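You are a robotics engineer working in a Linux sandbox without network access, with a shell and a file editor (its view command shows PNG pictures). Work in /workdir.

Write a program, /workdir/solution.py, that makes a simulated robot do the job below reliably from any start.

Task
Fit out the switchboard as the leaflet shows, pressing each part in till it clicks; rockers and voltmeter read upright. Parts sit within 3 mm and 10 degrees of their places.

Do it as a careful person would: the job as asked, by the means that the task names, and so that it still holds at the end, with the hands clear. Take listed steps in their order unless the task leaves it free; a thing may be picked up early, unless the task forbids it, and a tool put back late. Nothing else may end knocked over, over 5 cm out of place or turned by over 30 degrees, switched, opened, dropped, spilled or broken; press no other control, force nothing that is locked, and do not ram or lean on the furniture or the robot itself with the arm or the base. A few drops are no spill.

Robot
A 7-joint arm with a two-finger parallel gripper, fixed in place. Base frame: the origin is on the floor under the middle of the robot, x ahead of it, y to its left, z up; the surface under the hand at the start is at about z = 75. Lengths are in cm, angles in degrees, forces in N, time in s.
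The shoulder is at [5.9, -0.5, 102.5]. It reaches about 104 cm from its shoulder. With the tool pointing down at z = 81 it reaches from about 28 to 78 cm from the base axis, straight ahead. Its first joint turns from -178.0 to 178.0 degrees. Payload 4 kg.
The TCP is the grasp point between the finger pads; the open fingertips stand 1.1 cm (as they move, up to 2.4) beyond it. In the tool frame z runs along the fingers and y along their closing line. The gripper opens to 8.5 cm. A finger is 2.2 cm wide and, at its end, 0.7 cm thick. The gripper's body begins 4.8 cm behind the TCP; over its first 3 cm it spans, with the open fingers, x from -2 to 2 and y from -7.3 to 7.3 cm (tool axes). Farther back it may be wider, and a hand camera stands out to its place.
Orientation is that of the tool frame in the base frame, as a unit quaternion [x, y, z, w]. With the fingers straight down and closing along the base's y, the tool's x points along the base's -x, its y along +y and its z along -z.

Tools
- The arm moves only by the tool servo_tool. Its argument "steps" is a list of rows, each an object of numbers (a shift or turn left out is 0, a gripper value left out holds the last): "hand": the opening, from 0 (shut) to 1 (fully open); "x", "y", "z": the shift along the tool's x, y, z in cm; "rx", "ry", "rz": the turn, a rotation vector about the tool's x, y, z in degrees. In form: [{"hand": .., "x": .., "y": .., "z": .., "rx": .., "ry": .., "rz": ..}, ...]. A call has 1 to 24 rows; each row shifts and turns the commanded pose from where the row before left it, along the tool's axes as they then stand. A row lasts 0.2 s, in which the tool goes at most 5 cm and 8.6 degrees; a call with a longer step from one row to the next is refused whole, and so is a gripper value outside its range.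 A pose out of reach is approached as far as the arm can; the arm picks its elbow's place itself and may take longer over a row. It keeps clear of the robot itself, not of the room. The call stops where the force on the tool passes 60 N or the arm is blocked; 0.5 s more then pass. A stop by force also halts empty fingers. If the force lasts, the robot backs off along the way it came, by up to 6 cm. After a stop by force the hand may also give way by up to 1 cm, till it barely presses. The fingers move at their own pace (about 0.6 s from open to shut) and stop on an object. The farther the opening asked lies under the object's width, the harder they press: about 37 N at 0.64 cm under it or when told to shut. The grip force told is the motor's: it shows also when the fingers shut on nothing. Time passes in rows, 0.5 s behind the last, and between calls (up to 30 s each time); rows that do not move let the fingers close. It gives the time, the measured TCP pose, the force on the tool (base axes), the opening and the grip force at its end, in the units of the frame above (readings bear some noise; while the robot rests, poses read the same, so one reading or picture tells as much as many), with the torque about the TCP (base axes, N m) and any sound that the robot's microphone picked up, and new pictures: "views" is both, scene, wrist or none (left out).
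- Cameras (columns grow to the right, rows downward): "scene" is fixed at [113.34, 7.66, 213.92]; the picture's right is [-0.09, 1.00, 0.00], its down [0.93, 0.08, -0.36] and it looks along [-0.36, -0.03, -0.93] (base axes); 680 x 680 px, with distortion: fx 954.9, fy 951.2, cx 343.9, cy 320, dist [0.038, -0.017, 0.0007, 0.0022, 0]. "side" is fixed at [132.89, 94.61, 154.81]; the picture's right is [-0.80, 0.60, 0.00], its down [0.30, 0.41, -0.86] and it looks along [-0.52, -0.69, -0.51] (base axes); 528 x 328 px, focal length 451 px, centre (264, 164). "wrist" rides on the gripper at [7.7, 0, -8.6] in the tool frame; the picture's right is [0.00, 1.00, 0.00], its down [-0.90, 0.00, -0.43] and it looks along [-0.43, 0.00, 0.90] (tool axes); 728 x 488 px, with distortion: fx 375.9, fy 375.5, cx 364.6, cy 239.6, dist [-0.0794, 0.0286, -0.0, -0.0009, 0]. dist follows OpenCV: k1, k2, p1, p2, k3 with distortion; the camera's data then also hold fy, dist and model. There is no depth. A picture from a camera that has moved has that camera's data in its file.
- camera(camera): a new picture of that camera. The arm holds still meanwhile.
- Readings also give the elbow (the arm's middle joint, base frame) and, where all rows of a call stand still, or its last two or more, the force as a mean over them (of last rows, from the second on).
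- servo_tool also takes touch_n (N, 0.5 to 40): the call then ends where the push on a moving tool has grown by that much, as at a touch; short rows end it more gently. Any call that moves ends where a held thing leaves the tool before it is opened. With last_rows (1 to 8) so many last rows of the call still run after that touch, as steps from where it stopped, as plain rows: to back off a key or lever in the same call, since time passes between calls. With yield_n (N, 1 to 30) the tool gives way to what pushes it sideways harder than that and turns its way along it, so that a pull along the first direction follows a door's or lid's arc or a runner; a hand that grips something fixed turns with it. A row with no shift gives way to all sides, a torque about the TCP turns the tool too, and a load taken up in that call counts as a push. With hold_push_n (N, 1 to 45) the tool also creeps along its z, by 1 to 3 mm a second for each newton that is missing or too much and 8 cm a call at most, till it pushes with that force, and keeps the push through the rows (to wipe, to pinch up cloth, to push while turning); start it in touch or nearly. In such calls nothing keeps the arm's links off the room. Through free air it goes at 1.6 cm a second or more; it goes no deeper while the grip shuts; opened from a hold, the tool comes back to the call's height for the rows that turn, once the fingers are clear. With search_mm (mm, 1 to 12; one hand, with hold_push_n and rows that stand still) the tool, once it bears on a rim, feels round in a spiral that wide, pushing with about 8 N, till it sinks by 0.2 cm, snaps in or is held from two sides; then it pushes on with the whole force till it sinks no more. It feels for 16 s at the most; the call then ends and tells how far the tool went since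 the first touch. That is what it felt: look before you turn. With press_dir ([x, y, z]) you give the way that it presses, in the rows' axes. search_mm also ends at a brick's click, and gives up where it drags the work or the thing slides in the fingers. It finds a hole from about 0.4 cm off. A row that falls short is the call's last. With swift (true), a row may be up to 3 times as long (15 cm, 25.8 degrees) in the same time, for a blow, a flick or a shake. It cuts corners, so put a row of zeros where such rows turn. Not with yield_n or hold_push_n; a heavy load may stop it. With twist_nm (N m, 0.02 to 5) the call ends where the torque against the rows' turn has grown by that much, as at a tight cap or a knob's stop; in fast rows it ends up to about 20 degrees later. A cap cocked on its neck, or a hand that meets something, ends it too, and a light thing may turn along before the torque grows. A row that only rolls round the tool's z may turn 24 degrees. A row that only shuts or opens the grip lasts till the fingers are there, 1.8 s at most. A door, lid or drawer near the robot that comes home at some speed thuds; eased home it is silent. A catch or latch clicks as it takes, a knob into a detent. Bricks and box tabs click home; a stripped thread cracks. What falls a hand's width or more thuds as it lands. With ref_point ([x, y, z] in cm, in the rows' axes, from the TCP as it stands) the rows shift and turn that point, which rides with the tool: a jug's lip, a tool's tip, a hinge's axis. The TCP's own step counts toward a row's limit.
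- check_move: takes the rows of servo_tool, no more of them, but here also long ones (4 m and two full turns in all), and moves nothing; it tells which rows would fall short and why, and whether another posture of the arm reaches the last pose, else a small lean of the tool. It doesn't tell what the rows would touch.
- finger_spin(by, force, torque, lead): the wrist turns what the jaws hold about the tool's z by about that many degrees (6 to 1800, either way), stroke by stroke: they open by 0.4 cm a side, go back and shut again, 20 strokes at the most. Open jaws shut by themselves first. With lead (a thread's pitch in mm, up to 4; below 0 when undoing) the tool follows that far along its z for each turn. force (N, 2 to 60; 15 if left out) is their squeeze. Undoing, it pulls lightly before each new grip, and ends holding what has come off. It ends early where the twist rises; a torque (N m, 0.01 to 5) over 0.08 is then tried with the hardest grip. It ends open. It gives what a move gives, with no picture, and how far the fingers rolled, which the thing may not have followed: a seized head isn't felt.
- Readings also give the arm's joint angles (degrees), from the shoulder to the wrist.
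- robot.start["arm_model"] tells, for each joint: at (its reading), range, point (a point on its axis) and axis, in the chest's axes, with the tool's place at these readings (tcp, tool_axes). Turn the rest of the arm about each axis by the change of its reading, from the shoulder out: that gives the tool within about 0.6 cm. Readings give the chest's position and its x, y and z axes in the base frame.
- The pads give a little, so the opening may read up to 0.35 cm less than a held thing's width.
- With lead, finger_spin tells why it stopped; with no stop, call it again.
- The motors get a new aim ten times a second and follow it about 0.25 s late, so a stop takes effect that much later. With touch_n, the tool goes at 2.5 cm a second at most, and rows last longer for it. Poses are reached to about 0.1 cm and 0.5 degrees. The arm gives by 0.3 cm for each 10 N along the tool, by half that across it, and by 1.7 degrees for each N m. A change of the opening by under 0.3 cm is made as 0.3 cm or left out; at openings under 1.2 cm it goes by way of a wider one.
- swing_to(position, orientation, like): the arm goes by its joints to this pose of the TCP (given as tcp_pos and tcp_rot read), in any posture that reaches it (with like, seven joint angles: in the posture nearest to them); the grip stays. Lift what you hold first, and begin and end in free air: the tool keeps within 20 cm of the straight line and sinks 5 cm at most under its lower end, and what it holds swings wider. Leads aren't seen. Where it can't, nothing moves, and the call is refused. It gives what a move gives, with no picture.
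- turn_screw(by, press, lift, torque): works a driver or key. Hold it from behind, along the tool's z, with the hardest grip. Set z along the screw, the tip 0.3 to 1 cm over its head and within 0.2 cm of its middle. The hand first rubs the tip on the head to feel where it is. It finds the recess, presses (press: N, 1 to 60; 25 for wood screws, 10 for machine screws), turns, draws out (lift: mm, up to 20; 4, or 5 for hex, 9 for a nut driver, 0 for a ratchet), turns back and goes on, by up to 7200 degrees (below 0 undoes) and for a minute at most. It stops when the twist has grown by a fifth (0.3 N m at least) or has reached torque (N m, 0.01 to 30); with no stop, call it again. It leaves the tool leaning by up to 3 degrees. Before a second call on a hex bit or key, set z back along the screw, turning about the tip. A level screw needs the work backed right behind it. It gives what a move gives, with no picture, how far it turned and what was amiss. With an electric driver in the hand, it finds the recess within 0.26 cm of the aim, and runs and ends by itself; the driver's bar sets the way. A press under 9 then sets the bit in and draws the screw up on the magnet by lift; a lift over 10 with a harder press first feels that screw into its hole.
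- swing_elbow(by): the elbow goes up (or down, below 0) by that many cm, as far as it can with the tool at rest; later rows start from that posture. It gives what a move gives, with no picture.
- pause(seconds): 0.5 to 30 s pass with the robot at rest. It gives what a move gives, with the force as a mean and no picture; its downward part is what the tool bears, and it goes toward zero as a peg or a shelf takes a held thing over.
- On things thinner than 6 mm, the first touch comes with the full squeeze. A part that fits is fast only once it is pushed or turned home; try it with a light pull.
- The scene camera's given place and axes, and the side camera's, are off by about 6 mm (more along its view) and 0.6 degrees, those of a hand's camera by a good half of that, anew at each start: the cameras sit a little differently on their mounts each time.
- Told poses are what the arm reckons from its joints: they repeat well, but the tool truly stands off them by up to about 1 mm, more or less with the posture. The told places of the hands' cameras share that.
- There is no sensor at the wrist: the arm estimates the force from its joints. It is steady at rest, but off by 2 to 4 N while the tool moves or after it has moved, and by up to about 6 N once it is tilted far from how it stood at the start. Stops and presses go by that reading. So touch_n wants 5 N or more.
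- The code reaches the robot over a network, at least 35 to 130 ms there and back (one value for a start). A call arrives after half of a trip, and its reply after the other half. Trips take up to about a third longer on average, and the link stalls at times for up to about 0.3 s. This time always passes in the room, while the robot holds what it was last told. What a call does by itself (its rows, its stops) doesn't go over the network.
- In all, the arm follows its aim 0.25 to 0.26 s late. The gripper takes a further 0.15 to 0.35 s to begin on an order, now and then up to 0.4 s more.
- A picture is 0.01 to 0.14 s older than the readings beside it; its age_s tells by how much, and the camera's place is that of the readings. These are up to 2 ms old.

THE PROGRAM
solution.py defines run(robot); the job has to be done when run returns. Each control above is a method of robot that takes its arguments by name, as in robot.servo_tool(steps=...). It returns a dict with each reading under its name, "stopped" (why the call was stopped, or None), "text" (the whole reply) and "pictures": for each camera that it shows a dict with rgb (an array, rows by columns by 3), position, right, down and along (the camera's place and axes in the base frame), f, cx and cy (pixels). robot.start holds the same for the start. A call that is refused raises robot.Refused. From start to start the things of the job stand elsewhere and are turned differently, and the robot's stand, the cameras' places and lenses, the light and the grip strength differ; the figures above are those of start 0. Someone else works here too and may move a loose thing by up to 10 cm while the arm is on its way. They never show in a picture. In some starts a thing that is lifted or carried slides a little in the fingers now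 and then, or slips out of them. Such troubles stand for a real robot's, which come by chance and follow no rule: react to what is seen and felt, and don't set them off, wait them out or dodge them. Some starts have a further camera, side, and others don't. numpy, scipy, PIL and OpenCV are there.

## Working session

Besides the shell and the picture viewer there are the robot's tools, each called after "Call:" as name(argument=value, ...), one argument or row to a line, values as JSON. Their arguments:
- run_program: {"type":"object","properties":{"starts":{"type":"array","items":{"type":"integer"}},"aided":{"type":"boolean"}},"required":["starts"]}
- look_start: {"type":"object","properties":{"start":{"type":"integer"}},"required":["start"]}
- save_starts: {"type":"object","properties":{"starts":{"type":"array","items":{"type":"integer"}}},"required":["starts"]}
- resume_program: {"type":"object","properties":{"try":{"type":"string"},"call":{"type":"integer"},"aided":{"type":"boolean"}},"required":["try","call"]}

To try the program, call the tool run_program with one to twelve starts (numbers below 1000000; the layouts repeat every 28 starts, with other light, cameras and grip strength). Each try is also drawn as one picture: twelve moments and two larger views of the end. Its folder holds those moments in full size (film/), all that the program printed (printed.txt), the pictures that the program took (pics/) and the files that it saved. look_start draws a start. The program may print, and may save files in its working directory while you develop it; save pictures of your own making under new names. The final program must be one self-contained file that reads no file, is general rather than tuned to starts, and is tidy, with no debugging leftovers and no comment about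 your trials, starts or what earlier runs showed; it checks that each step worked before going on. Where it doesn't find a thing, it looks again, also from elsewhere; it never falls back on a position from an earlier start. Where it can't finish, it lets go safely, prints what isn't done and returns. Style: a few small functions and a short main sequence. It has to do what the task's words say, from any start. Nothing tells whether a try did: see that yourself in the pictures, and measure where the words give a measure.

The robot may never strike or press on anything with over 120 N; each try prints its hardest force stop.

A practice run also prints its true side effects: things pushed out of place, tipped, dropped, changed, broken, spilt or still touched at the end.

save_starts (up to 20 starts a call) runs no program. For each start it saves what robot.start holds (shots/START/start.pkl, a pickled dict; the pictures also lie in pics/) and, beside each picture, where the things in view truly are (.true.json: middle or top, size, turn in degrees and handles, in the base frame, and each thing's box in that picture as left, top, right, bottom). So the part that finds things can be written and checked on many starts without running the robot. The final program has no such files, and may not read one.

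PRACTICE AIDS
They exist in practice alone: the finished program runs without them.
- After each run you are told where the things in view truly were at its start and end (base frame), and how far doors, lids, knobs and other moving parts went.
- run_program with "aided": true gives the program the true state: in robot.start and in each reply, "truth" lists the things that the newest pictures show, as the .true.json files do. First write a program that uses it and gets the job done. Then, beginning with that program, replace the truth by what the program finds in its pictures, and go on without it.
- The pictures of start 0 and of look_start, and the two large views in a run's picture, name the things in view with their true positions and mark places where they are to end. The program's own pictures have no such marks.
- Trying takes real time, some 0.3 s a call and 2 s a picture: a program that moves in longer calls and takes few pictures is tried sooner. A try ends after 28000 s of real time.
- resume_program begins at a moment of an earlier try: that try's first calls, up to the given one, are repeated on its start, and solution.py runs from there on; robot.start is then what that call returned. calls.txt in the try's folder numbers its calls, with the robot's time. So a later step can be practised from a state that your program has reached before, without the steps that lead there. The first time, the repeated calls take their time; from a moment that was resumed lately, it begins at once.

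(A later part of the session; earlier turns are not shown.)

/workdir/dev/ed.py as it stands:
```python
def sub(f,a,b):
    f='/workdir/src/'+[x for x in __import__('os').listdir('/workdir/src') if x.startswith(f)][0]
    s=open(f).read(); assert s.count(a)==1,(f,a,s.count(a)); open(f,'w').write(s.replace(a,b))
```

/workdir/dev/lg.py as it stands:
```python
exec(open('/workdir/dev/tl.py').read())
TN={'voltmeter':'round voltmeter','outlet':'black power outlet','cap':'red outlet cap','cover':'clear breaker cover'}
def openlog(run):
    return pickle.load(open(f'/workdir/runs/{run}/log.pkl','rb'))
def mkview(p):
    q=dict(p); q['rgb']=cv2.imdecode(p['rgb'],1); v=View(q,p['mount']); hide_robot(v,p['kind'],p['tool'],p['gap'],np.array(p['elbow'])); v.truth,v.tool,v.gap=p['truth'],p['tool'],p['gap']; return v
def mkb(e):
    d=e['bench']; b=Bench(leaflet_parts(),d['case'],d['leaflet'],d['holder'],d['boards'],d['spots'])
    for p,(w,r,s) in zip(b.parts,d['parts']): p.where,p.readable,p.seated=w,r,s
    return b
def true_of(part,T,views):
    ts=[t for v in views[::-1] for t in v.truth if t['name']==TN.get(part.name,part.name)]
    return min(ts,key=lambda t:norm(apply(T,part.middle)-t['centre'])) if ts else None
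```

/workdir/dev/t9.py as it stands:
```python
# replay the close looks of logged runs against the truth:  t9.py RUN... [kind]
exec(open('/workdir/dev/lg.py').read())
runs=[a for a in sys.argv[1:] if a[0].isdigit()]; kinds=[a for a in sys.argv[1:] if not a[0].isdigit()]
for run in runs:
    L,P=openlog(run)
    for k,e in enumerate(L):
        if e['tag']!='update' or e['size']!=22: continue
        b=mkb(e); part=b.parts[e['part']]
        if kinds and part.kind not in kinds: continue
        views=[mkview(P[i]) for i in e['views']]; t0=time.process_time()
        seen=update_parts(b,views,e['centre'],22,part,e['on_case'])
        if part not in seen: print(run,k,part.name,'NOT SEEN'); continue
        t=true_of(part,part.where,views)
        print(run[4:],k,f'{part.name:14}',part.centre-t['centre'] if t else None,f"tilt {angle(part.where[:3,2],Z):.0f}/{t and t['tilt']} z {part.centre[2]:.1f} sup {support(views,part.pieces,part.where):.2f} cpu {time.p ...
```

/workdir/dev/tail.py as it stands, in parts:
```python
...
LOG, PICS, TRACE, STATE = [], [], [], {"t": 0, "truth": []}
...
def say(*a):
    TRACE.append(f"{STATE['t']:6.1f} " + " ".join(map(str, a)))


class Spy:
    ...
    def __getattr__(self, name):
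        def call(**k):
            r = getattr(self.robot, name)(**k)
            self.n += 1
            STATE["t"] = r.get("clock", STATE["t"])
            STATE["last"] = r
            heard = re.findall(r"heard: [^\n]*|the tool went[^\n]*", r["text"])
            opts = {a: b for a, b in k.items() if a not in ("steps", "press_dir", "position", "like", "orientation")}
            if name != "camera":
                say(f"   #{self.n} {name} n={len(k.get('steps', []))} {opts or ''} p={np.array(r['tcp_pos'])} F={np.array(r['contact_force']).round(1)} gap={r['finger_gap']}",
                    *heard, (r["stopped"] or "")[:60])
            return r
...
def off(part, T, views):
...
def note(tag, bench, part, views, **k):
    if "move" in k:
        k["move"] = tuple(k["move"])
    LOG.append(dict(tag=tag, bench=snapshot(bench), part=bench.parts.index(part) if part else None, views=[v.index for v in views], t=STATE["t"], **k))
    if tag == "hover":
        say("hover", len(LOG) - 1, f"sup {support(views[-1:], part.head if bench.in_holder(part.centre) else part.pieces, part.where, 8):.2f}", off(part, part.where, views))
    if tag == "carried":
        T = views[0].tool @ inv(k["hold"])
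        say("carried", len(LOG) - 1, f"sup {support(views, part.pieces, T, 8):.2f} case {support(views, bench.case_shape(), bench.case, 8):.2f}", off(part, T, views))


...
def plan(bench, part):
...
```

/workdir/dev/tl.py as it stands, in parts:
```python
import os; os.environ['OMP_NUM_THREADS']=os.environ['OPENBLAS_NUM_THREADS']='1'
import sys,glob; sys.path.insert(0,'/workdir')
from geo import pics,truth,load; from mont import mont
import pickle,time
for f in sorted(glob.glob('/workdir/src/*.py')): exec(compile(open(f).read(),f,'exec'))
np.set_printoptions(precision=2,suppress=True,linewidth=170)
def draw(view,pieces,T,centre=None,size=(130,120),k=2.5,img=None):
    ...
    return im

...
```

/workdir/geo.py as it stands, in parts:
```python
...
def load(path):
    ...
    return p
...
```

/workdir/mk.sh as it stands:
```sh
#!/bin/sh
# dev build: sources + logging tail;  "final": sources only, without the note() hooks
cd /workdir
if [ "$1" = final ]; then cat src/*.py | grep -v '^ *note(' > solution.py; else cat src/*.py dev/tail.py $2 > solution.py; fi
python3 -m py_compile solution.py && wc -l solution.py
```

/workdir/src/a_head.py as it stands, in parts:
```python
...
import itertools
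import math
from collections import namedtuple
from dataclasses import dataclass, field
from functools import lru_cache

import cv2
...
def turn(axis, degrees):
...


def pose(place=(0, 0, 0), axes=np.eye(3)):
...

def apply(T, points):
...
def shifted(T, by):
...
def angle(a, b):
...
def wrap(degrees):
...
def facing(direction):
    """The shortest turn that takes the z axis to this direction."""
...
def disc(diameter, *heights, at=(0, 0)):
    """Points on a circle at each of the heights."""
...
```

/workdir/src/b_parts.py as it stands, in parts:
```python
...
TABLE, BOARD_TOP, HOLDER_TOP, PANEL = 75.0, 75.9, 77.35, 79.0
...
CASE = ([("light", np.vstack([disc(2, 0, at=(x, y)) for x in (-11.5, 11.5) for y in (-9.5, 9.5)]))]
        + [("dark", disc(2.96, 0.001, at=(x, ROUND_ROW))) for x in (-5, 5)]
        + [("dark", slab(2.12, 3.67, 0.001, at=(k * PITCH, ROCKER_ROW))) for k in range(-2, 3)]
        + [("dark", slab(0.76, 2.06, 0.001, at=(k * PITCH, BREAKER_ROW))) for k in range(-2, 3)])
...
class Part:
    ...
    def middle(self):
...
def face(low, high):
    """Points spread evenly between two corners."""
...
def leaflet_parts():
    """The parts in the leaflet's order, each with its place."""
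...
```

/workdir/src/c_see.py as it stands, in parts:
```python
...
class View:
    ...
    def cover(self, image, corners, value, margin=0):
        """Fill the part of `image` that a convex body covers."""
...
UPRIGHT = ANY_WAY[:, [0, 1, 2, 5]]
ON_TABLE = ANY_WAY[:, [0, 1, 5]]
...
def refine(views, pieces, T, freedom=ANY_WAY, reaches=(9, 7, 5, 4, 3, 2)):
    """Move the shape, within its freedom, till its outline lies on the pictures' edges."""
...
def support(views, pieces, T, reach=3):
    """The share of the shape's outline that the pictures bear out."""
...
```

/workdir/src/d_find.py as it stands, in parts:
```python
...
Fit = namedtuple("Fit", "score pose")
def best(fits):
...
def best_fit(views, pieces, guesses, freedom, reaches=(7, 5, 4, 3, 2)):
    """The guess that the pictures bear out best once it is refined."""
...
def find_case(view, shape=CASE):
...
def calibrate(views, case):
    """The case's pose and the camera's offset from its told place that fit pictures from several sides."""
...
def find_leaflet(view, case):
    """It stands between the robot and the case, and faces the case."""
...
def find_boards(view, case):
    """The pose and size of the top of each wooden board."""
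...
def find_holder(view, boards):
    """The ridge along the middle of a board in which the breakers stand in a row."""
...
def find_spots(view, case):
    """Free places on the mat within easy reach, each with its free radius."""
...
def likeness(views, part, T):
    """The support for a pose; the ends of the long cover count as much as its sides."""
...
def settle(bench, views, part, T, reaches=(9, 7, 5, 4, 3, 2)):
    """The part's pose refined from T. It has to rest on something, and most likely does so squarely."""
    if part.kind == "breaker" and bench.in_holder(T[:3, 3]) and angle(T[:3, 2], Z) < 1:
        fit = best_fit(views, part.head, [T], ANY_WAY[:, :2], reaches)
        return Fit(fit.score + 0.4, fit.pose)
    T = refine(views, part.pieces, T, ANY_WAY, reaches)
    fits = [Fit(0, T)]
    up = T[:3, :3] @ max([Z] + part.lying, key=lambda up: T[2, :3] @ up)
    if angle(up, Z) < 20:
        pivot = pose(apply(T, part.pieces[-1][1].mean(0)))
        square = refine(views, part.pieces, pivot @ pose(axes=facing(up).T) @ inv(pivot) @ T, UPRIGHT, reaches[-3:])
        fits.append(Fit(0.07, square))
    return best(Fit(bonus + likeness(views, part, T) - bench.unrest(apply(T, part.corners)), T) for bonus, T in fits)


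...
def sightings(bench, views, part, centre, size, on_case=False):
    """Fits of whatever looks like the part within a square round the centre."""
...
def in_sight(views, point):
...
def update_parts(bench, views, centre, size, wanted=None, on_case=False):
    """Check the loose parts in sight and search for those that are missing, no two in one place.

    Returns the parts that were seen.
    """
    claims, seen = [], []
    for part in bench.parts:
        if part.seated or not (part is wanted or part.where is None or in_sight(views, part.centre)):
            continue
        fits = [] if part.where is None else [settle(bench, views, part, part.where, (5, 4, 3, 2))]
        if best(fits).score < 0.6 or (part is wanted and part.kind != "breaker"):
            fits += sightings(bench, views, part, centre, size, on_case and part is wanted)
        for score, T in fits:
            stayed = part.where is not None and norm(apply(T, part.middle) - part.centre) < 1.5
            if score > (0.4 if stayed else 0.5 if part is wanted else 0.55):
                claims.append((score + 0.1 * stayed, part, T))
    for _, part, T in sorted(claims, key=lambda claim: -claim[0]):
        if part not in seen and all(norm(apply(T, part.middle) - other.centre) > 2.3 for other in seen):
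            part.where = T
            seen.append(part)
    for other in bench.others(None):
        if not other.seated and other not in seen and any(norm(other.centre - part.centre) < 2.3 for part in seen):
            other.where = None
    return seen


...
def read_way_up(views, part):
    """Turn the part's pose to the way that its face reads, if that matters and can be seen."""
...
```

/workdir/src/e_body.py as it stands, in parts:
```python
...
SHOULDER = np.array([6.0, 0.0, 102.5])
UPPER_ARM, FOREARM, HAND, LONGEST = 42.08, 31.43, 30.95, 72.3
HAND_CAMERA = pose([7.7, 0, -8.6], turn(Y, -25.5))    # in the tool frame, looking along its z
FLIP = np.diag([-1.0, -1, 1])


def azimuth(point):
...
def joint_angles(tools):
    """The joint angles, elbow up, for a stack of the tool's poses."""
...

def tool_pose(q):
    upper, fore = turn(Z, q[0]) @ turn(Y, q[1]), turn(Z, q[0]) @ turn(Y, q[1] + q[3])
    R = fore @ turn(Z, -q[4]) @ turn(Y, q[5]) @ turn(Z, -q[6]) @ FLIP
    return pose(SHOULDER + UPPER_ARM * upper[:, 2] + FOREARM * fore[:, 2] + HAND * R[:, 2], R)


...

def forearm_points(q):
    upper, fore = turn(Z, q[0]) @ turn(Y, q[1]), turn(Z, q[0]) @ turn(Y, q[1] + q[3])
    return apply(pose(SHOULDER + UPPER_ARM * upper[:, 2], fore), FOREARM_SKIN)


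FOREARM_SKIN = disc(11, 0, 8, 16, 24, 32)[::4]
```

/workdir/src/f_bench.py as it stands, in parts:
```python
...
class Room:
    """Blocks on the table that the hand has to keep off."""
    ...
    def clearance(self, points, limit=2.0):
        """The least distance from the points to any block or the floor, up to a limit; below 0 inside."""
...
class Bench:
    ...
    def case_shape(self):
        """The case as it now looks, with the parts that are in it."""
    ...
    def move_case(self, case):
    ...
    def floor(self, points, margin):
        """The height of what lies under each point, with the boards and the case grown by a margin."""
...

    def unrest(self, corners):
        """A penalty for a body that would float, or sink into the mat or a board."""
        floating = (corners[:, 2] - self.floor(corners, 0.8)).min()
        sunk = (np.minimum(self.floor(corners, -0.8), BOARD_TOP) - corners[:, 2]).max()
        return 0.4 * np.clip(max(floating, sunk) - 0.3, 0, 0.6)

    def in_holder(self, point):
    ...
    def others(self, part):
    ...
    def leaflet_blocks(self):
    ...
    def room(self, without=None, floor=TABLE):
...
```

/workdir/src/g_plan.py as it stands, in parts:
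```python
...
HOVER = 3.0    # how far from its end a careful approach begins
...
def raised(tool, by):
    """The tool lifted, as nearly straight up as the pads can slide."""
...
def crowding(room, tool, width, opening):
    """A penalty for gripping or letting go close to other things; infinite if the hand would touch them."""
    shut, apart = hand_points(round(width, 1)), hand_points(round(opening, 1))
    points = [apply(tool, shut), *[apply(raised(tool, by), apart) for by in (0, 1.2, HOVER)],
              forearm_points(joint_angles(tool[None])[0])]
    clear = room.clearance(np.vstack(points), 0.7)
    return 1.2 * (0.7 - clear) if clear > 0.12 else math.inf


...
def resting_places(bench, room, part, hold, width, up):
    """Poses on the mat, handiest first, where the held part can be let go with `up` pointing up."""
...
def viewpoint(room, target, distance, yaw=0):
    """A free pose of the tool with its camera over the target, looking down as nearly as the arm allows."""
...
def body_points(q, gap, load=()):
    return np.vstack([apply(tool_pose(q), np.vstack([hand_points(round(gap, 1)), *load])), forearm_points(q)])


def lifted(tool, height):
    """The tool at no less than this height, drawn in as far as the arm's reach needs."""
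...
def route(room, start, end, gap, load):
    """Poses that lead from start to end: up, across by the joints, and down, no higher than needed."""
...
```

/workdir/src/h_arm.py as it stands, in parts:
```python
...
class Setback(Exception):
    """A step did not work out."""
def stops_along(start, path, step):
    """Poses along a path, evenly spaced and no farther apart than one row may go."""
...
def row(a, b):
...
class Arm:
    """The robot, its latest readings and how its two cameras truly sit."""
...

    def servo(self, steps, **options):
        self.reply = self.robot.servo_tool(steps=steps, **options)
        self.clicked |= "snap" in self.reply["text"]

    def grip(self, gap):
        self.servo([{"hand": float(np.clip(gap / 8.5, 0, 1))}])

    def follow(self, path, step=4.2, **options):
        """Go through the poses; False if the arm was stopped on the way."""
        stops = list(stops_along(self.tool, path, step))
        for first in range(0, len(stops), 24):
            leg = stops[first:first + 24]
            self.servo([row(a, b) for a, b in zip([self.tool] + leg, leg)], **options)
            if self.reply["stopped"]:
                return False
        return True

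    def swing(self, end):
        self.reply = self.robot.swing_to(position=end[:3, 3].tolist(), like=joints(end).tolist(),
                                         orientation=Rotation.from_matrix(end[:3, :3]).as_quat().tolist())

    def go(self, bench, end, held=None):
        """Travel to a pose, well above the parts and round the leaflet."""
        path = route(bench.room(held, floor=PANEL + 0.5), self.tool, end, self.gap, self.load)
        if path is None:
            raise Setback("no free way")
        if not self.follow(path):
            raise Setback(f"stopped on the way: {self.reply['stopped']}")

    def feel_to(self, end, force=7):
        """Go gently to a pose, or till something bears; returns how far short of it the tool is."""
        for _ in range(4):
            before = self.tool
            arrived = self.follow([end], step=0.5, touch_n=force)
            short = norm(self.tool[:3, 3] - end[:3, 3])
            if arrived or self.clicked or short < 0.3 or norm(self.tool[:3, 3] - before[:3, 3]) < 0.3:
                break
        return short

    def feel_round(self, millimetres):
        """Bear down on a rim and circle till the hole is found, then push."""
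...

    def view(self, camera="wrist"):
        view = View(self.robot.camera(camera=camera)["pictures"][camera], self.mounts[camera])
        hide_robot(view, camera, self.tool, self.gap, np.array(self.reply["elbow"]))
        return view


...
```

```bash
cd /workdir; cat > /tmp/e.py <<'E'
exec(open('/workdir/dev/ed.py').read())
sub('d_','''        square = refine(views, part.pieces, pivot @ pose(axes=facing(up).T) @ inv(pivot) @ T, UPRIGHT, reaches[-3:])
        fits.append(Fit(0.07, square))
    return best(Fit(bonus + likeness(views, part, T) - bench.unrest(apply(T, part.corners)), T) for bonus, T in fits)
''','''        square, eye = pivot @ pose(axes=facing(up).T) @ inv(pivot) @ T, np.mean([view.eye for view in views], 0)
        for rise in bench.landings(part, square):
            landed = shifted(square, rise * (eye - T[:3, 3]) / (eye - T[:3, 3])[2])
            fits.append(Fit(0.12, refine(views, part.pieces, landed, ON_TABLE, reaches[-3:])))
    return best(Fit(bonus + likeness(views, part, T) - bench.unrest(part, T), T) for bonus, T in fits)
''')
sub('f_','''    def unrest(self, corners):
        """A penalty for a body that would float, or sink into the mat or a board."""
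        floating = (corners[:, 2] - self.floor(corners, 0.8)).min()
        sunk = (np.minimum(self.floor(corners, -0.8), BOARD_TOP) - corners[:, 2]).max()
        return 0.4 * np.clip(max(floating, sunk) - 0.3, 0, 0.6)
''','''    def landings(self, part, T):
        """The rises by which a part in this pose might come to rest: on what is under it, or in its seat."""
        corners, seat = apply(T, part.corners), self.seat(part)[:3, 3]
        floors = {self.floor(corners, margin).max() for margin in (-1.2, 0.6)}
        in_seat = T[2, 2] > 0.99 and norm(seat[:2] - T[:2, 3]) < 1.5
        return [floor - corners[:, 2].min() for floor in floors] + [seat[2] - T[2, 3]] * bool(in_seat)

    def unrest(self, part, T):
        """A penalty for a part that would float, or sink in farther than a hole lets it."""
        corners, head = apply(T, part.corners), apply(T, part.head[-1][1])
        floating = (corners[:, 2] - self.floor(corners, 0.8)).min()
        sunk = max((np.minimum(self.floor(corners, -0.8), BOARD_TOP) - corners[:, 2]).max(),
                   (self.floor(head, -0.8) - head[:, 2]).max())
        return 0.4 * np.clip(max(floating, sunk) - 0.3, 0, 0.6)
''')
E
python3 /tmp/e.py; python3 dev/t9.py 009_start0 009_start5 009_start11; cat > /tmp/w.py <<'E'
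exec(open('/workdir/dev/lg.py').read())
L,P=openlog('009_start0'); e=L[0]; b=mkb(e); views=[mkview(P[i]) for i in e['views']]
seen=update_parts(b,views,e['centre'],44)
for p in seen: print(p.name,p.centre,angle(p.where[:3,2],Z),support(views,p.pieces,p.where))
p=mkb(L[1]).parts[4]; print(p.centre,p.where,support(views,p.pieces,p.where))
cv2.imwrite('v/a.png',np.hstack([draw(v,p.pieces,p.where,size=(200,160)) for v in views]))
E
python3 /tmp/w.py
```

```text
start0 2 voltmeter      [ 0.2   0.03 -0.01] tilt 0/0 z 77.4 sup 0.73 cpu 1.4
start0 7 voltmeter      [ 0.08  0.18 -0.26] tilt 1/0 z 76.2 sup 0.82 cpu 0.3
start0 11 outlet         [ 0.21  0.07 -0.11] tilt 3/0 z 77.3 sup 0.86 cpu 0.6
start0 15 cap            [0.24 0.11 0.55] tilt 174/0 z 77.4 sup 0.86 cpu 1.1
start0 20 cap            [ 0.01  0.18 -0.06] tilt 0/0 z 75.9 sup 0.66 cpu 0.1
start0 24 green rocker   [0.23 0.05 0.07] tilt 82/82 z 77.2 sup 0.69 cpu 0.4
start0 28 green rocker   [ 0.05  0.25 -0.25] tilt 2/0 z 76.4 sup 0.71 cpu 0.4
start5 2 voltmeter      [-0.   -0.17  0.04] tilt 76/76 z 76.7 sup 0.49 cpu 0.4
start5 6 voltmeter      [ 0.1  -0.18 -0.18] tilt 2/0 z 76.3 sup 0.89 cpu 0.6
start5 10 outlet         [ 0.08 -0.11 -0.02] tilt 0/0 z 77.4 sup 0.80 cpu 0.6
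start5 14 cap            [ 0.07 -0.1  -0.17] tilt 2/0 z 76.6 sup 0.92 cpu 0.2
start5 18 green rocker   [ 0.12 -0.18 -0.01] tilt 69/69 z 76.5 sup 0.70 cpu 0.6
start5 22 green rocker   [ 0.11 -0.15  0.04] tilt 0/0 z 76.6 sup 0.74 cpu 0.5
start5 26 white rocker   [ 0.17 -0.19  0.07] tilt 82/82 z 77.2 sup 0.69 cpu 0.6
start5 30 white rocker   [ 0.06 -0.16  0.04] tilt 0/0 z 76.6 sup 0.80 cpu 1.0
start5 34 blue rocker    [ 0.1  -0.11  0.07] tilt 82/82 z 77.2 sup 0.60 cpu 0.5
start5 38 blue rocker    [ 0.09 -0.09  0.04] tilt 0/0 z 76.6 sup 0.79 cpu 0.5
start5 42 red rocker     [ 0.1  -0.13 -0.07] tilt 82/83 z 76.7 sup 0.71 cpu 0.6
start5 46 red rocker     [ 0.04 -0.11  0.07] tilt 82/82 z 76.3 sup 0.70 cpu 0.4
start5 50 red rocker     [ 0.06 -0.12  0.04] tilt 0/0 z 76.6 sup 0.87 cpu 0.5
start5 54 yellow rocker  [ 0.1  -0.09  0.07] tilt 82/82 z 77.2 sup 0.68 cpu 0.5
start5 58 yellow rocker  [ 0.05 -0.18  0.07] tilt 82/82 z 76.3 sup 0.67 cpu 0.5
start5 62 yellow rocker  [-0.02 -0.08  0.23] tilt 1/0 z 76.8 sup 0.76 cpu 0.5
start5 66 orange breaker [ 0.14 -0.1   0.06] tilt 0/0 z 77.6 sup 0.62 cpu 0.1
start5 70 orange breaker [ 0.08 -0.09  0.06] tilt 0/0 z 77.6 sup 0.56 cpu 0.1
start5 74 red breaker    [ 0.09 -0.02  0.06] tilt 0/0 z 77.6 sup 0.44 cpu 0.1
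start5 78 red breaker    [ 0.12 -0.09  0.06] tilt 0/0 z 77.6 sup 0.50 cpu 0.0
start5 82 blue breaker   [ 0.1  -0.02  0.06] tilt 0/0 z 77.6 sup 0.35 cpu 0.0
start5 86 cover          [ 0.06 -0.11  0.01] tilt 0/0 z 77.3 sup 0.78 cpu 1.1
009_start5 90 cover NOT SEEN
009_start5 99 cover NOT SEEN
009_start5 103 cover NOT SEEN
start5 105 cover          [ 0.95 -0.31 -2.53] tilt 2/2 z 78.3 sup 0.35 cpu 0.8
start5 107 cover          [ 0.97 -0.32 -2.54] tilt 1/2 z 78.3 sup 0.36 cpu 0.7
start5 109 cover          [ 0.95 -0.31 -2.5 ] tilt 2/2 z 78.3 sup 0.36 cpu 0.7
start5 111 cover          [ 0.97 -0.3  -2.57] tilt 1/2 z 78.2 sup 0.37 cpu 0.8
start5 113 cover          [ 1.15 -0.41 -2.41] tilt 2/2 z 78.4 sup 0.36 cpu 0.8
009_start5 117 cover NOT SEEN
start5 119 cover          [ 1.63 -0.62 -2.12] tilt 1/0 z 78.3 sup 0.36 cpu 0.8
start11 2 voltmeter      [ 0.18  0.04 -0.01] tilt 0/0 z 77.4 sup 0.78 cpu 0.9
start11 5 voltmeter      [ 0.12 -0.04 -0.01] tilt 0/0 z 77.4 sup 0.88 cpu 1.1
start11 9 outlet         [ 0.07  0.03 -0.02] tilt 0/0 z 77.4 sup 0.81 cpu 0.7
start11 13 cap            [ 0.1  -0.09 -0.02] tilt 54/55 z 76.4 sup 0.70 cpu 0.3
start11 17 green rocker   [ 0.05  0.08 -0.13] tilt 87/87 z 76.7 sup 0.74 cpu 0.5
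start11 21 green rocker   [ 0.07 -0.03  0.07] tilt 82/82 z 76.3 sup 0.67 cpu 0.4
start11 25 green rocker   [ 0.22 -0.07  0.04] tilt 0/0 z 76.6 sup 0.69 cpu 0.5
start11 29 white rocker   [0.09 0.08 0.07] tilt 82/82 z 77.2 sup 0.64 cpu 0.8
start11 33 white rocker   [0.07 0.07 0.07] tilt 82/82 z 76.3 sup 0.71 cpu 0.4
start11 37 white rocker   [ 0.09 -0.07  0.35] tilt 1/0 z 76.9 sup 0.83 cpu 0.5
start11 41 blue rocker    [ 0.07 -0.03  0.07] tilt 82/82 z 77.2 sup 0.66 cpu 0.4
start11 45 blue rocker    [0.11 0.07 0.07] tilt 82/82 z 76.3 sup 0.76 cpu 0.4
start11 49 blue rocker    [ 0.1  -0.05  0.04] tilt 0/0 z 76.6 sup 0.70 cpu 0.5
start11 53 red rocker     [0.11 0.1  0.04] tilt 0/0 z 77.5 sup 0.59 cpu 0.5
start11 57 yellow rocker  [0.09 0.05 0.07] tilt 82/82 z 77.2 sup 0.69 cpu 0.4
start11 61 yellow rocker  [0.14 0.08 0.07] tilt 82/82 z 76.3 sup 0.72 cpu 0.4
start11 66 yellow rocker  [0.19 0.04 0.07] tilt 82/82 z 76.3 sup 0.61 cpu 0.4
start11 71 yellow rocker  [ 0.14  0.05 -0.19] tilt 81/82 z 76.0 sup 0.72 cpu 0.5
start11 74 yellow rocker  [0.2  0.1  0.07] tilt 82/82 z 76.3 sup 0.60 cpu 0.4
start11 79 yellow rocker  [0.13 0.01 0.07] tilt 82/82 z 76.3 sup 0.61 cpu 0.5
start11 82 yellow rocker  [0.14 0.02 0.07] tilt 82/82 z 76.3 sup 0.67 cpu 0.5
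start11 86 yellow rocker  [0.1  0.02 0.23] tilt 2/0 z 76.8 sup 0.80 cpu 0.5
start11 90 orange breaker [0.02 0.07 0.06] tilt 0/0 z 77.6 sup 0.56 cpu 0.1
start11 94 orange breaker [0.04 0.08 0.06] tilt 0/0 z 77.6 sup 0.56 cpu 0.0
start11 98 red breaker    [-0.04  0.07  0.06] tilt 0/0 z 77.6 sup 0.50 cpu 0.0
start11 102 red breaker    [-0.    0.04  0.06] tilt 0/0 z 77.6 sup 0.49 cpu 0.1
start11 106 blue breaker   [0.05 0.04 0.06] tilt 0/0 z 77.6 sup 0.35 cpu 0.0
start11 110 cover          [-0.01  0.08  0.01] tilt 0/0 z 77.3 sup 0.83 cpu 1.1
orange breaker [57.46 35.07 77.56] 0.0 0.6206751175682899
red breaker [57.55 21.84 77.56] 0.0 0.6639536052061888
red breaker [57.45 39.47 77.56] 0.0 0.5236519302945439
orange breaker [57.53 26.26 77.56] 0.0 0.6452766094145522
cover [49.05 30.59 77.31] 0.0 0.9233352108269967
blue breaker [57.49 30.66 77.56] 0.0 0.4242078573666125
white rocker [39.99 18.02 76.27] 81.999999978741 0.578320819052283
[40.13 18.   76.62] [[ 0.14 -0.2   0.97 40.26]
 [-0.06  0.98  0.21 18.03]
 [-0.99 -0.09  0.12 76.63]
 [ 0.    0.    0.    1.  ]] 0.6663612047588424
```

View /workdir/v/a.png

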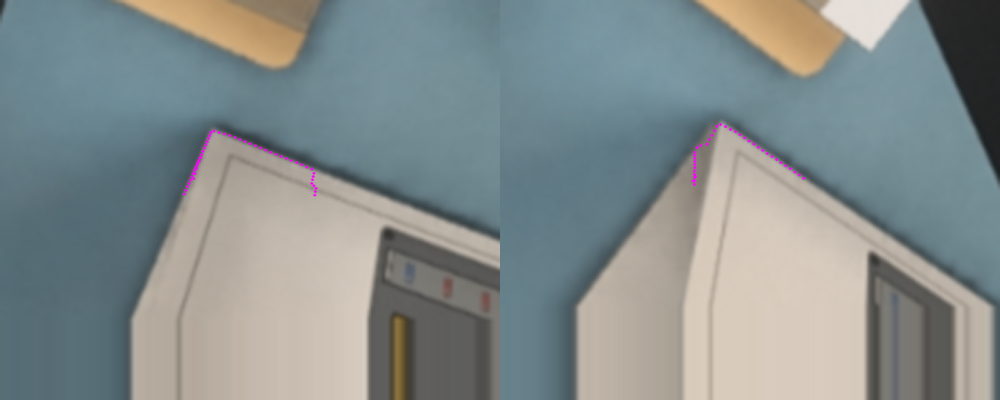

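```bash
cd /workdir; cat > /tmp/e.py <<'E'
exec(open('/workdir/dev/ed.py').read())
# ---- perception
sub('d_','''    fits = [Fit(0, T)]
    up = T[:3, :3] @ max([Z] + part.lying, key=lambda up: T[2, :3] @ up)
    if angle(up, Z) < 20:
''','''    up = T[:3, :3] @ max([Z, -Z] + part.lying, key=lambda up: T[2, :3] @ up)
    fits = [Fit(-0.15 * (angle(up, Z) < 5), T)]
    if angle(up, Z) < 20:
''')
sub('d_','''            fits.append(Fit(0.12, refine(''','''            fits.append(Fit(0.1 + 0.03 * T[2, 2], refine(''')
sub('d_','''            stayed = part.where is not None and norm(apply(T, part.middle) - part.centre) < 1.5
            if score > (0.4 if stayed else 0.5 if part is wanted else 0.55):
''','''            middle = apply(T, part.middle)
            stayed = part.where is not None and norm(middle - part.centre) < 1.5
            plain = any(in_sight([view], middle) for view in views) and Room(bench.leaflet_blocks(), 0).clearance(middle[None]) > 1.2
            if plain and score > (0.4 if stayed else 0.5 if part is wanted else 0.55):
''')
sub('d_','''        if part.seated or not (part is wanted''','''        if not views or part.seated or not (part is wanted''')
# ---- body
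sub('e_','''def forearm_points(q):
    upper, fore = turn(Z, q[0]) @ turn(Y, q[1]), turn(Z, q[0]) @ turn(Y, q[1] + q[3])
    return apply(pose(SHOULDER + UPPER_ARM * upper[:, 2], fore), FOREARM_SKIN)


FOREARM_SKIN = disc(11, 0, 8, 16, 24, 32)[::4]
''','''def arm_points(q):
    upper, fore = limbs(q)
    return np.vstack([apply(upper, LIMB_SKIN + 8 * Z), apply(fore, LIMB_SKIN)])
''')
sub('e_','''def tool_pose(q):
    upper, fore = turn(Z, q[0]) @ turn(Y, q[1]), turn(Z, q[0]) @ turn(Y, q[1] + q[3])
    R = fore @ turn(Z, -q[4]) @ turn(Y, q[5]) @ turn(Z, -q[6]) @ FLIP
    return pose(SHOULDER + UPPER_ARM * upper[:, 2] + FOREARM * fore[:, 2] + HAND * R[:, 2], R)
''','''def limbs(q):
    """The frames of the upper arm and the forearm, each with its z along the limb."""
    upper = pose(SHOULDER, turn(Z, q[0]) @ turn(Y, q[1]))
    return upper, upper @ pose(UPPER_ARM * Z, turn(Y, q[3]))


def tool_pose(q):
    return limbs(q)[1] @ pose(FOREARM * Z, turn(Z, -q[4]) @ turn(Y, q[5]) @ turn(Z, -q[6]) @ FLIP) @ pose(HAND * Z)
''')
sub('e_','''FLIP = np.diag([-1.0, -1, 1])
''','''FLIP = np.diag([-1.0, -1, 1])
LIMB_SKIN = disc(11, 0, 8, 16, 24, 32)[::4]
''')
sub('g_','''              forearm_points(joint''','''              arm_points(joint''')
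sub('g_','''*load])), forearm_points(q)])''','''*load])), arm_points(q)])''')
# ---- arm
s=open('/workdir/src/h_arm.py').read()
a,b=s.index('    def servo(self'),s.index('    def view(self')
s=s[:a]+'''    def servo(self, steps, **options):
        self.reply = self.robot.servo_tool(steps=steps, **options)
        for sound in re.findall(r"\\b(snap|pop)\\b", self.reply["text"]):
            self.clicked = sound == "snap"

    def grip(self, gap):
        self.servo([{"hand": float(np.clip(gap / 8.5, 0, 1))}])

    def follow(self, path, step=4.2, rest=0, **options):
        """Go through the poses with the elbow up, and rest for some rows; False if the arm was stopped."""
        stops = [self.tool, *stops_along(self.tool, path, step)]
        rows = [row(a, b) for a, b in zip(stops, stops[1:])]
        for first in range(0, len(rows), 12):
            self.servo(rows[first:first + 12] + [{}] * rest * (first + 12 >= len(rows)), **options)
            if self.reply["stopped"]:
                return False
            if not options and self.reply["elbow"][2] < limbs(joint_angles(self.tool[None])[0])[1][2, 3] - 2:
                self.reply = self.robot.swing_elbow(by=30)
        return True

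    def unwind(self, q):
        """From whatever posture it starts in, bring the arm to these joint angles."""
        self.follow([lifted(self.tool, 113)])
        start, roll = joint_angles(self.tool[None])[0], self.reply["joint angles"][6]
        start[6] = roll + wrap(start[6] - roll)
        self.follow([tool_pose(between) for between in np.linspace(start, q, 40)])
        with suppress(self.robot.Refused):
            self.reply = self.robot.swing_to(position=self.reply["tcp_pos"], orientation=self.reply["tcp_rot"], like=q.tolist())

    def go(self, bench, end, held=None):
        """Travel to a pose, well above the parts and round the leaflet."""
        path = route(bench.room(held, floor=PANEL + 0.5), self.tool, end, self.gap, self.load)
        if path is None:
            raise Setback("no free way")
        if not self.follow(path, rest=2):
            raise Setback(f"stopped on the way: {self.reply['stopped']}")

    def feel_to(self, above, end):
        """Line up above a pose and go gently to it, or till something bears; returns how far short the tool is."""
        path = [above, end]
        for _ in range(4):
            before = self.tool
            arrived = self.follow(path, step=0.5, touch_n=7)
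            short, path = norm(self.tool[:3, 3] - end[:3, 3]), [end]
            if arrived or short < 0.3 or norm(self.tool[:3, 3] - before[:3, 3]) < 0.3:
                break
        return short

    def press(self, force, search):
        """Bear down, circling by some millimetres while on a rim, then push with this force."""
        down = self.tool[:3, :3].T @ -Z
        self.servo([{}] * 5, hold_push_n=force, search_mm=search, press_dir=down.tolist())

'''+s[b:]
open('/workdir/src/h_arm.py','w').write(s)
sub('a_','''import math
from collections import namedtuple
''','''import math
import re
from collections import namedtuple
from contextlib import suppress
''')
E
python3 /tmp/e.py; cat > src/i_job.py <<'E'


# ---------------------------------------------------------------- the job

def across(point):
    """The level direction at right angles to the arm's reach toward a point."""
    return turn(Z, azimuth(point)) @ Y


def look(arm, bench, targets, distance, yaws=(0, 0, 0, 0), held=None):
    """Hand-camera pictures from above each of the targets that the arm can get over."""
    views = []
    if held is None and arm.gap < 8:
        arm.grip(8.5)
    for target, yaw in zip(targets, yaws):
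        tool = viewpoint(bench.room(held), target, distance, yaw)
        if tool is not None:
            arm.go(bench, tool, held)
            views.append(arm.view())
            for corners in arm.load:
                views[-1].cover(views[-1].free, apply(arm.tool, corners), 0, 10)
    return views


def look_over(arm, bench, centre, distance, held=None):
    """Two pictures of a spot from either side of it, the nearer side first."""
    sides = [centre + side * (3 + 0.13 * distance) * across(centre) for side in (-1, 1)]
    return look(arm, bench, sorted(sides, key=lambda p: norm(p - arm.tool[:3, 3])), distance, held=held)


def parking(bearing):
    """Joint angles that put the hand high up and near the base, out of the scene camera's way."""
    return np.array([bearing, 0, 0, 72, 0, 105, 0], float)


def survey_bench(arm, bench):
    """Find the case and the leaflet in the scene picture, from a parked arm."""
    bearing = azimuth(arm.tool[:3, 3])
    for aside in (0, 35, -35):
        arm.unwind(parking(bearing + aside))
        scene = arm.view("scene")
        case = find_case(scene)
        leaflet = find_leaflet(scene, case.pose) if case.score > 0.45 else Fit(0, None)
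        if leaflet.score > 0.45:
            bench.case, bench.leaflet = case.pose, leaflet.pose
            return scene
    raise Setback("the case or the leaflet was not found")


def measure_bench(arm, bench, scene):
    """Measure the case and the hand camera's offset from four sides, and square the scene camera with them."""
    centre = bench.case[:3, 3] - 3 * turn(Z, azimuth(bench.case[:3, 3])) @ X
    views = look(arm, bench, [centre + side * across(centre) for side in (0, -7, 7, 0)], 25, (50, 0, 0, -50))
    rough = best_fit(views, CASE, [shifted(bench.case, offset) for offset in face((-1.5, -1.5, 0), (1.5, 1.5, 0))[::6]],
                     ON_TABLE, (24, 16, 10, 6, 3))
    case, arm.mounts["wrist"] = calibrate(views, rough.pose)
    if support(views, CASE, case) < 0.5:
        raise Setback("the case could not be measured")
    correction = case @ inv(bench.case)
    bench.case, bench.leaflet, scene.camera = case, correction @ bench.leaflet, correction @ scene.camera
    arm.mounts["scene"] = inv(scene.told) @ scene.camera
    bench.boards = list(find_boards(scene, case))
    bench.holder, bench.spots = find_holder(scene, bench.boards), find_spots(scene, case)


def sweep(arm, bench, centre, wanted=None):
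    """Take stock of what lies within 20 cm of a spot."""
    centre = np.array([*centre[:2], BOARD_TOP + 1.5])
    views = look_over(arm, bench, centre, 32)
    seen = update_parts(bench, views, centre, 44, wanted)
    return seen if wanted is None or wanted in seen else update_parts(bench, views, centre, 44, wanted, on_case=True)


def look_closely(arm, bench, part):
    """Pictures that fix the part's pose, taken over where it is thought to be; None if it is not there."""
    for _ in range(3):
        centre = part.centre
        if part.kind == "cover":
            views = look(arm, bench, apply(part.where, [(-9, 0, 0), (0, -4, 3), (0, 4, 3), (9, 0, 0)]), 23)
        else:
            views = look_over(arm, bench, centre, 19.5)
        if part not in update_parts(bench, views, centre, 22, part, on_case=centre[2] > PANEL - 0.5):
            return None
        if norm(part.centre - centre) < 3:
            read_way_up(views, part)
            return views
    return None


def leads(arm, bench, part):
    """Spots at which to search for a part, the likeliest first."""
    if part.where is not None:
        spot, part.where = part.centre, None
        yield spot
    arm.go(bench, tool_pose(parking(azimuth(bench.case[:3, 3]))))
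    scene = arm.view("scene")
    fits = [fit for on_case, size in ((False, 120), (True, 32))
            for fit in sightings(bench, [scene], part, bench.case[:3, 3], size, on_case)]
    for fit in sorted(fits, key=lambda fit: -fit.score)[:3]:
        if all(norm(other.centre - fit.pose[:3, 3]) > 2.5 for other in bench.others(part)):
            yield fit.pose[:3, 3]
    for bearing, radius in itertools.product((0, -27, 27, -54, 54), (52, 74)):
        yield SHOULDER + turn(Z, azimuth(bench.case[:3, 3]) + bearing) @ X * radius


def locate(arm, bench, part):
    """Fresh close pictures of the part, wherever it has got to."""
    views = part.where is not None and look_closely(arm, bench, part)
    for spot in () if views else leads(arm, bench, part):
        views = part in sweep(arm, bench, spot, part) and look_closely(arm, bench, part)
        if views:
            break
        part.where = None
    if not views:
        raise Setback("it was not found")
    return views


def pick(arm, bench, part, move, views):
    """Take the part as planned, after a last look from just above it, and lift it."""
    arm.grip(move.opening)
    arm.go(bench, raised(part.where @ move.hold, HOVER), held=part)
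    last = arm.view()
    note("hover", bench=bench, part=part, views=views + [last], move=move)
    if support([last], part.head if bench.in_holder(part.centre) else part.pieces, part.where, 8) < 0.2:
        raise Setback("it has moved")
    part.where = settle(bench, views + [last], part, part.where, (4, 3, 2)).pose
    note("refit", bench=bench, part=part, views=views + [last], move=move)
    tool = part.where @ move.hold
    if arm.feel_to(raised(tool, HOVER - 0.5), tool) > 0.4:
        raise Setback("the fingers met something")
    arm.grip(0)
    if abs(arm.gap - move.width) > 0.6:
        raise Setback(f"the grip is {arm.gap:.1f} cm wide")
    arm.hold, arm.load = move.hold, [apply(inv(move.hold), part.corners)]
    arm.follow([shifted(arm.tool, HOVER * Z)], step=1.5)
    check_grip(arm, bench, part, move)


def check_grip(arm, bench, part, move):
    """If the part has slipped out, it is next looked for under the hand."""
    if arm.reply["stopped"]:
        arm.grip(0)
    if arm.gap < max(move.width - 0.8, 0.25):
        held = arm.tool @ inv(arm.hold)
        arm.load, part.where = [], shifted(held, bench.landings(part, held)[-1] * Z)
        raise Setback("it slipped out")


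def carry(arm, bench, part, move, goal):
    """Bring the part over a goal, and return a picture from there."""
    try:
        arm.go(bench, shifted(goal @ arm.hold, HOVER * Z), held=part)
    finally:
        check_grip(arm, bench, part, move)
    view = arm.view()
    note("carried", bench=bench, part=part, views=[view], move=move, hold=arm.hold)
    view.cover(view.free, apply(arm.tool, arm.load[0]), 0, 10)
    return view


def withdraw(arm, part, where):
    arm.load, part.where = [], where
    arm.follow([raised(arm.tool, HOVER)], step=1.5)


def set_down(arm, bench, part, move, goal):
    carry(arm, bench, part, move, goal)
    tool = goal @ arm.hold
    short = arm.feel_to(shifted(tool, (HOVER - 0.5) * Z), shifted(tool, -0.1 * Z))
    check_grip(arm, bench, part, move)
    if short > 1.2:
        raise Setback("something is in the way on the mat")
    arm.grip(move.width + 1.2)
    withdraw(arm, part, goal)


def follow_case(arm, bench, part, view):
    """Whether the case is still where it was; if not, it is found again from higher up."""
    shape = bench.case_shape()
    if support([view], shape, bench.case, 8) > 0.3:
        return True
    views = look_over(arm, bench, bench.case[:3, 3], 34, part)
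    fit = best_fit(views, shape, [find_case(view, shape).pose for view in views], ON_TABLE)
    if fit.score < 0.35:
        raise Setback("the case was not found again")
    bench.move_case(fit.pose)
    return False


def press_in(arm, bench, part, move):
    """Feel the part into its seat and push till it clicks and stays."""
    seat = inv(bench.case) @ move.goal
    if not follow_case(arm, bench, part, carry(arm, bench, part, move, move.goal)):
        carry(arm, bench, part, move, bench.case @ seat)
    home, arm.clicked = bench.case @ seat @ arm.hold, False
    for force, search in ((26, 3), (33, 5), (40, 7)):
        arm.feel_to(shifted(home, (HOVER - 0.5) * Z), shifted(home, 0.3 * Z))
        arm.press(force, search)
        if arm.clicked:
            arm.grip(move.width + 0.8)
        if arm.clicked:
            part.seated = True
            return withdraw(arm, part, bench.case @ seat)
        arm.grip(0)
        check_grip(arm, bench, part, move)
        arm.follow([shifted(arm.tool, (home[2, 3] + HOVER - arm.tool[2, 3]) * Z)], step=0.5, rest=2)
    raise Setback("it did not click")


def recover(arm, bench, part, move):
    """After a setback, end with empty fingers in free air; what is held goes on the mat, or back where it was."""
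    if arm.load:
        arm.follow([lifted(arm.tool, PANEL + 7)], step=1.5)
        ups = sorted([Z] + part.lying, key=lambda up: up @ arm.hold[:3, 2])[:2]
        places = (resting_places(bench, bench.room(part), part, arm.hold, move.width, up) for up in ups)
        for goal in [*itertools.islice(itertools.chain(*places), 0, 30, 10), part.where]:
            with suppress(Setback):
                return set_down(arm, bench, part, move, goal)
            if not arm.load:
                break
    arm.grip(max(arm.gap + 1, move.opening if move else 0))
    arm.load = []
    arm.follow([lifted(arm.tool, PANEL + 7)], step=1.5)


def install(arm, bench, part):
    for _ in range(12):
        move = None
        try:
            views = locate(arm, bench, part)
            move = plan(bench, part)
            if not move:
                raise Setback("there is no way to take it")
            pick(arm, bench, part, move, views)
            if move.final:
                press_in(arm, bench, part, move)
                return True
            set_down(arm, bench, part, move, move.goal)
        except Setback as setback:
            print(f"{part.name}: {setback}")
            recover(arm, bench, part, move)
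    return False


def run(robot):
    arm, bench = Arm(robot), Bench(leaflet_parts())
    try:
        measure_bench(arm, bench, survey_bench(arm, bench))
        for board, _ in bench.boards:
            sweep(arm, bench, board[:3, 3])
        for part in bench.parts:
            if not install(arm, bench, part):
                break
        arm.follow([lifted(arm.tool, PANEL + 16)])
    except Setback as setback:
        print(setback)
    left = [part.name for part in bench.parts if not part.seated]
    print("Not fitted: " + ", ".join(left) if left else "All parts are fitted.")
E
python3 - <<'E'
s=open('/workdir/dev/tail.py').read()
s=s.replace('''F={np.array(r['contact_force']).round(1)} gap={r['finger_gap']}",''','''F={np.array(r['contact_force']).round(1)} gap={r['finger_gap']} el={r['elbow'][2]:.0f} j3={r['joint angles'][2]:.0f} j7={r['joint angles'][6]:.0f}",''')
s=s.replace('''(r["stopped"] or "")[:60])''','''(r["stopped"] or "")[:110])''')
s=s.replace('''    if tag == "carried":''','''    if tag == "refit":
        say("refit", len(LOG) - 1, off(part, part.where, views))
    if tag == "carried":''')
s=s.replace('''            r = getattr(self.robot, name)(**k)
''','''            try:
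                r = getattr(self.robot, name)(**k)
            except self.Refused as e:
                say("REFUSED", name, e)
                raise
''')
open('/workdir/dev/tail.py','w').write(s)
E
./mk.sh; python3 dev/t9.py 009_start0 009_start5  | cut -c1-100; cat dev/t7.py
```

```text
1563 solution.py
start0 2 voltmeter      [ 0.2   0.03 -0.01] tilt 0/0 z 77.4 sup 0.73 cpu 1.5
start0 7 voltmeter      [ 0.15  0.1  -0.01] tilt 0/0 z 76.5 sup 0.60 cpu 0.3
start0 11 outlet         [ 0.24  0.12 -0.02] tilt 0/0 z 77.4 sup 0.74 cpu 0.6
start0 15 cap            [0.24 0.11 0.55] tilt 174/0 z 77.4 sup 0.86 cpu 1.1
start0 20 cap            [ 0.01  0.18 -0.06] tilt 0/0 z 75.9 sup 0.66 cpu 0.1
start0 24 green rocker   [0.23 0.05 0.07] tilt 82/82 z 77.2 sup 0.69 cpu 0.4
start0 28 green rocker   [0.09 0.18 0.04] tilt 0/0 z 76.6 sup 0.55 cpu 0.4
start5 2 voltmeter      [-0.   -0.17  0.04] tilt 76/76 z 76.7 sup 0.49 cpu 0.4
start5 6 voltmeter      [ 0.01 -0.16 -0.01] tilt 0/0 z 76.5 sup 0.75 cpu 0.7
start5 10 outlet         [ 0.08 -0.11 -0.02] tilt 0/0 z 77.4 sup 0.80 cpu 0.6
start5 14 cap            [ 0.09 -0.07  0.04] tilt 0/0 z 76.8 sup 0.75 cpu 0.2
start5 18 green rocker   [ 0.12 -0.18 -0.01] tilt 69/69 z 76.5 sup 0.70 cpu 0.5
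start5 22 green rocker   [ 0.11 -0.15  0.04] tilt 0/0 z 76.6 sup 0.74 cpu 0.4
start5 26 white rocker   [ 0.17 -0.19  0.07] tilt 82/82 z 77.2 sup 0.69 cpu 0.6
start5 30 white rocker   [ 0.06 -0.16  0.04] tilt 0/0 z 76.6 sup 0.80 cpu 0.9
start5 34 blue rocker    [ 0.1  -0.11  0.07] tilt 82/82 z 77.2 sup 0.60 cpu 0.5
start5 38 blue rocker    [ 0.09 -0.09  0.04] tilt 0/0 z 76.6 sup 0.79 cpu 0.4
start5 42 red rocker     [ 0.1  -0.13 -0.07] tilt 82/83 z 76.7 sup 0.71 cpu 0.5
start5 46 red rocker     [ 0.04 -0.11  0.07] tilt 82/82 z 76.3 sup 0.70 cpu 0.4
start5 50 red rocker     [ 0.06 -0.12  0.04] tilt 0/0 z 76.6 sup 0.87 cpu 0.4
start5 54 yellow rocker  [ 0.1  -0.09  0.07] tilt 82/82 z 77.2 sup 0.68 cpu 0.4
start5 58 yellow rocker  [ 0.05 -0.18  0.07] tilt 82/82 z 76.3 sup 0.67 cpu 0.5
start5 62 yellow rocker  [ 0.01 -0.1   0.04] tilt 0/0 z 76.6 sup 0.63 cpu 0.5
start5 66 orange breaker [ 0.14 -0.1   0.06] tilt 0/0 z 77.6 sup 0.62 cpu 0.1
start5 70 orange breaker [ 0.08 -0.09  0.06] tilt 0/0 z 77.6 sup 0.56 cpu 0.1
start5 74 red breaker    [ 0.09 -0.02  0.06] tilt 0/0 z 77.6 sup 0.44 cpu 0.1
start5 78 red breaker    [ 0.12 -0.09  0.06] tilt 0/0 z 77.6 sup 0.50 cpu 0.0
start5 82 blue breaker   [ 0.1  -0.02  0.06] tilt 0/0 z 77.6 sup 0.35 cpu 0.0
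start5 86 cover          [ 0.06 -0.11  0.01] tilt 0/0 z 77.3 sup 0.78 cpu 1.1
009_start5 90 cover NOT SEEN
009_start5 99 cover NOT SEEN
009_start5 103 cover NOT SEEN
009_start5 105 cover NOT SEEN
009_start5 107 cover NOT SEEN
009_start5 109 cover NOT SEEN
009_start5 111 cover NOT SEEN
009_start5 113 cover NOT SEEN
009_start5 117 cover NOT SEEN
009_start5 119 cover NOT SEEN
exec(open('/workdir/dev/t3.py').read().split("if __name__=='__main__':\n  for s")[0])
def describe(m,part):
    a,b=part.where@m.hold,m.goal@m.hold
    ax='XYZ'[abs(m.hold[:3,1]).argmax()]
    return f"{'seat' if m.final else 'mat'}[{ax} w{m.width:.1f}+{m.opening-m.width:.1f} tilt {tilt_of(a):.0f}>{tilt_of(b):.0f} j7 {joints(a)[6]:.0f}>{joints(b)[6]:.0f} tip z{apply(m.hold,[0,0,fingertip(m.width)])[2]:.1f}]"
def simulate(b):
    for part in b.parts:
        out=[]; t0=time.process_time()
        for k in range(4):
            v=viewpoint(b.room(),part.centre,19.5)
            m=plan(b,part)
            if not m: out.append('NONE'); break
            out.append(describe(m,part)); rm=b.room(part,PANEL+.5)
            a=raised(part.where@m.hold,HOVER); e=shifted(m.goal@m.hold,HOVER*Z)
            if v is None: out.append('noview')
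            elif route(rm,v,a,m.opening,[]) is None: out.append('noroute1')
            if route(rm,shifted(part.where@m.hold,HOVER*Z),e,m.width,[apply(inv(m.hold),part.corners)]) is None: out.append('noroute2')
            part.where=m.goal; part.readable=True
            if m.final: break
        part.where=b.seat(part); part.seated=True
        print('  ',part.name,*out,f'{time.process_time()-t0:.1f}s',flush=True)
if __name__=='__main__':
  for s in map(int,sys.argv[1:]):
    P,m,sv,b=mkbench(s); print(s,b.case[:2,3],heading(b.case[:3,0]),len(b.spots))
    for p,(w,r) in zip(b.parts,pickle.load(open(f'/tmp/where{s}.pkl','rb'))): p.where,p.readable=w,r
    simulate(b)
```

```bash
cd /workdir; cat > /tmp/e.py <<'E'
exec(open('/workdir/dev/ed.py').read())
sub('d_','Fit(0.1 + 0.03 * T[2, 2], refine(','Fit(0.1, refine(')
sub('d_','Fit(bonus + likeness(views, part, T) - bench','Fit(bonus + 0.04 * T[2, 2] + likeness(views, part, T) - bench')
sub('f_','0.4 * np.clip(max(floating, sunk) - 0.3, 0, 0.6)','0.8 * np.clip(max(floating, sunk) - 0.25, 0, 0.3)')
E
python3 /tmp/e.py; python3 dev/t9.py 009_start0 cap; cat > /tmp/w.py <<'E'
exec(open('/workdir/dev/lg.py').read())
L,P=openlog('009_start5'); e=L[99]; b=mkb(e); views=[mkview(P[i]) for i in e['views']]; p=b.parts[-1]
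t=true_of(p,p.where,views); print(t); T=pose(np.array(t['centre'])-p.middle+[0.08,-0.08,0],turn(Z,t['yaw'])); print(T[:3,3],b.seat(p)[:3,3])
print(likeness(views,p,T))
cv2.imwrite('v/a.png',np.vstack([np.hstack([draw(v,p.pieces,T,size=(480,330),k=1.3) for v in views[i:i+2]]) for i in (0,2)]))
E
python3 /tmp/w.py; ./mk.sh
```

```text
start0 15 cap            [ 0.18 -0.   -0.23] tilt 10/0 z 76.6 sup 0.87 cpu 1.1
start0 20 cap            [ 0.05  0.1  -0.15] tilt 8/0 z 75.9 sup 0.77 cpu 0.1
{'name': 'clear breaker cover', 'centre': [46.0, -57.2, 80.5], 'size': [23.3, 3.8, 2.8], 'yaw': 147.0, 'tilt': 0, 'foot_top_z': [79.1, 81.9]}
[ 46.08 -57.28  79.09] [ 46.12 -57.3   79.  ]
0.421320441841202
1563 solution.py
```

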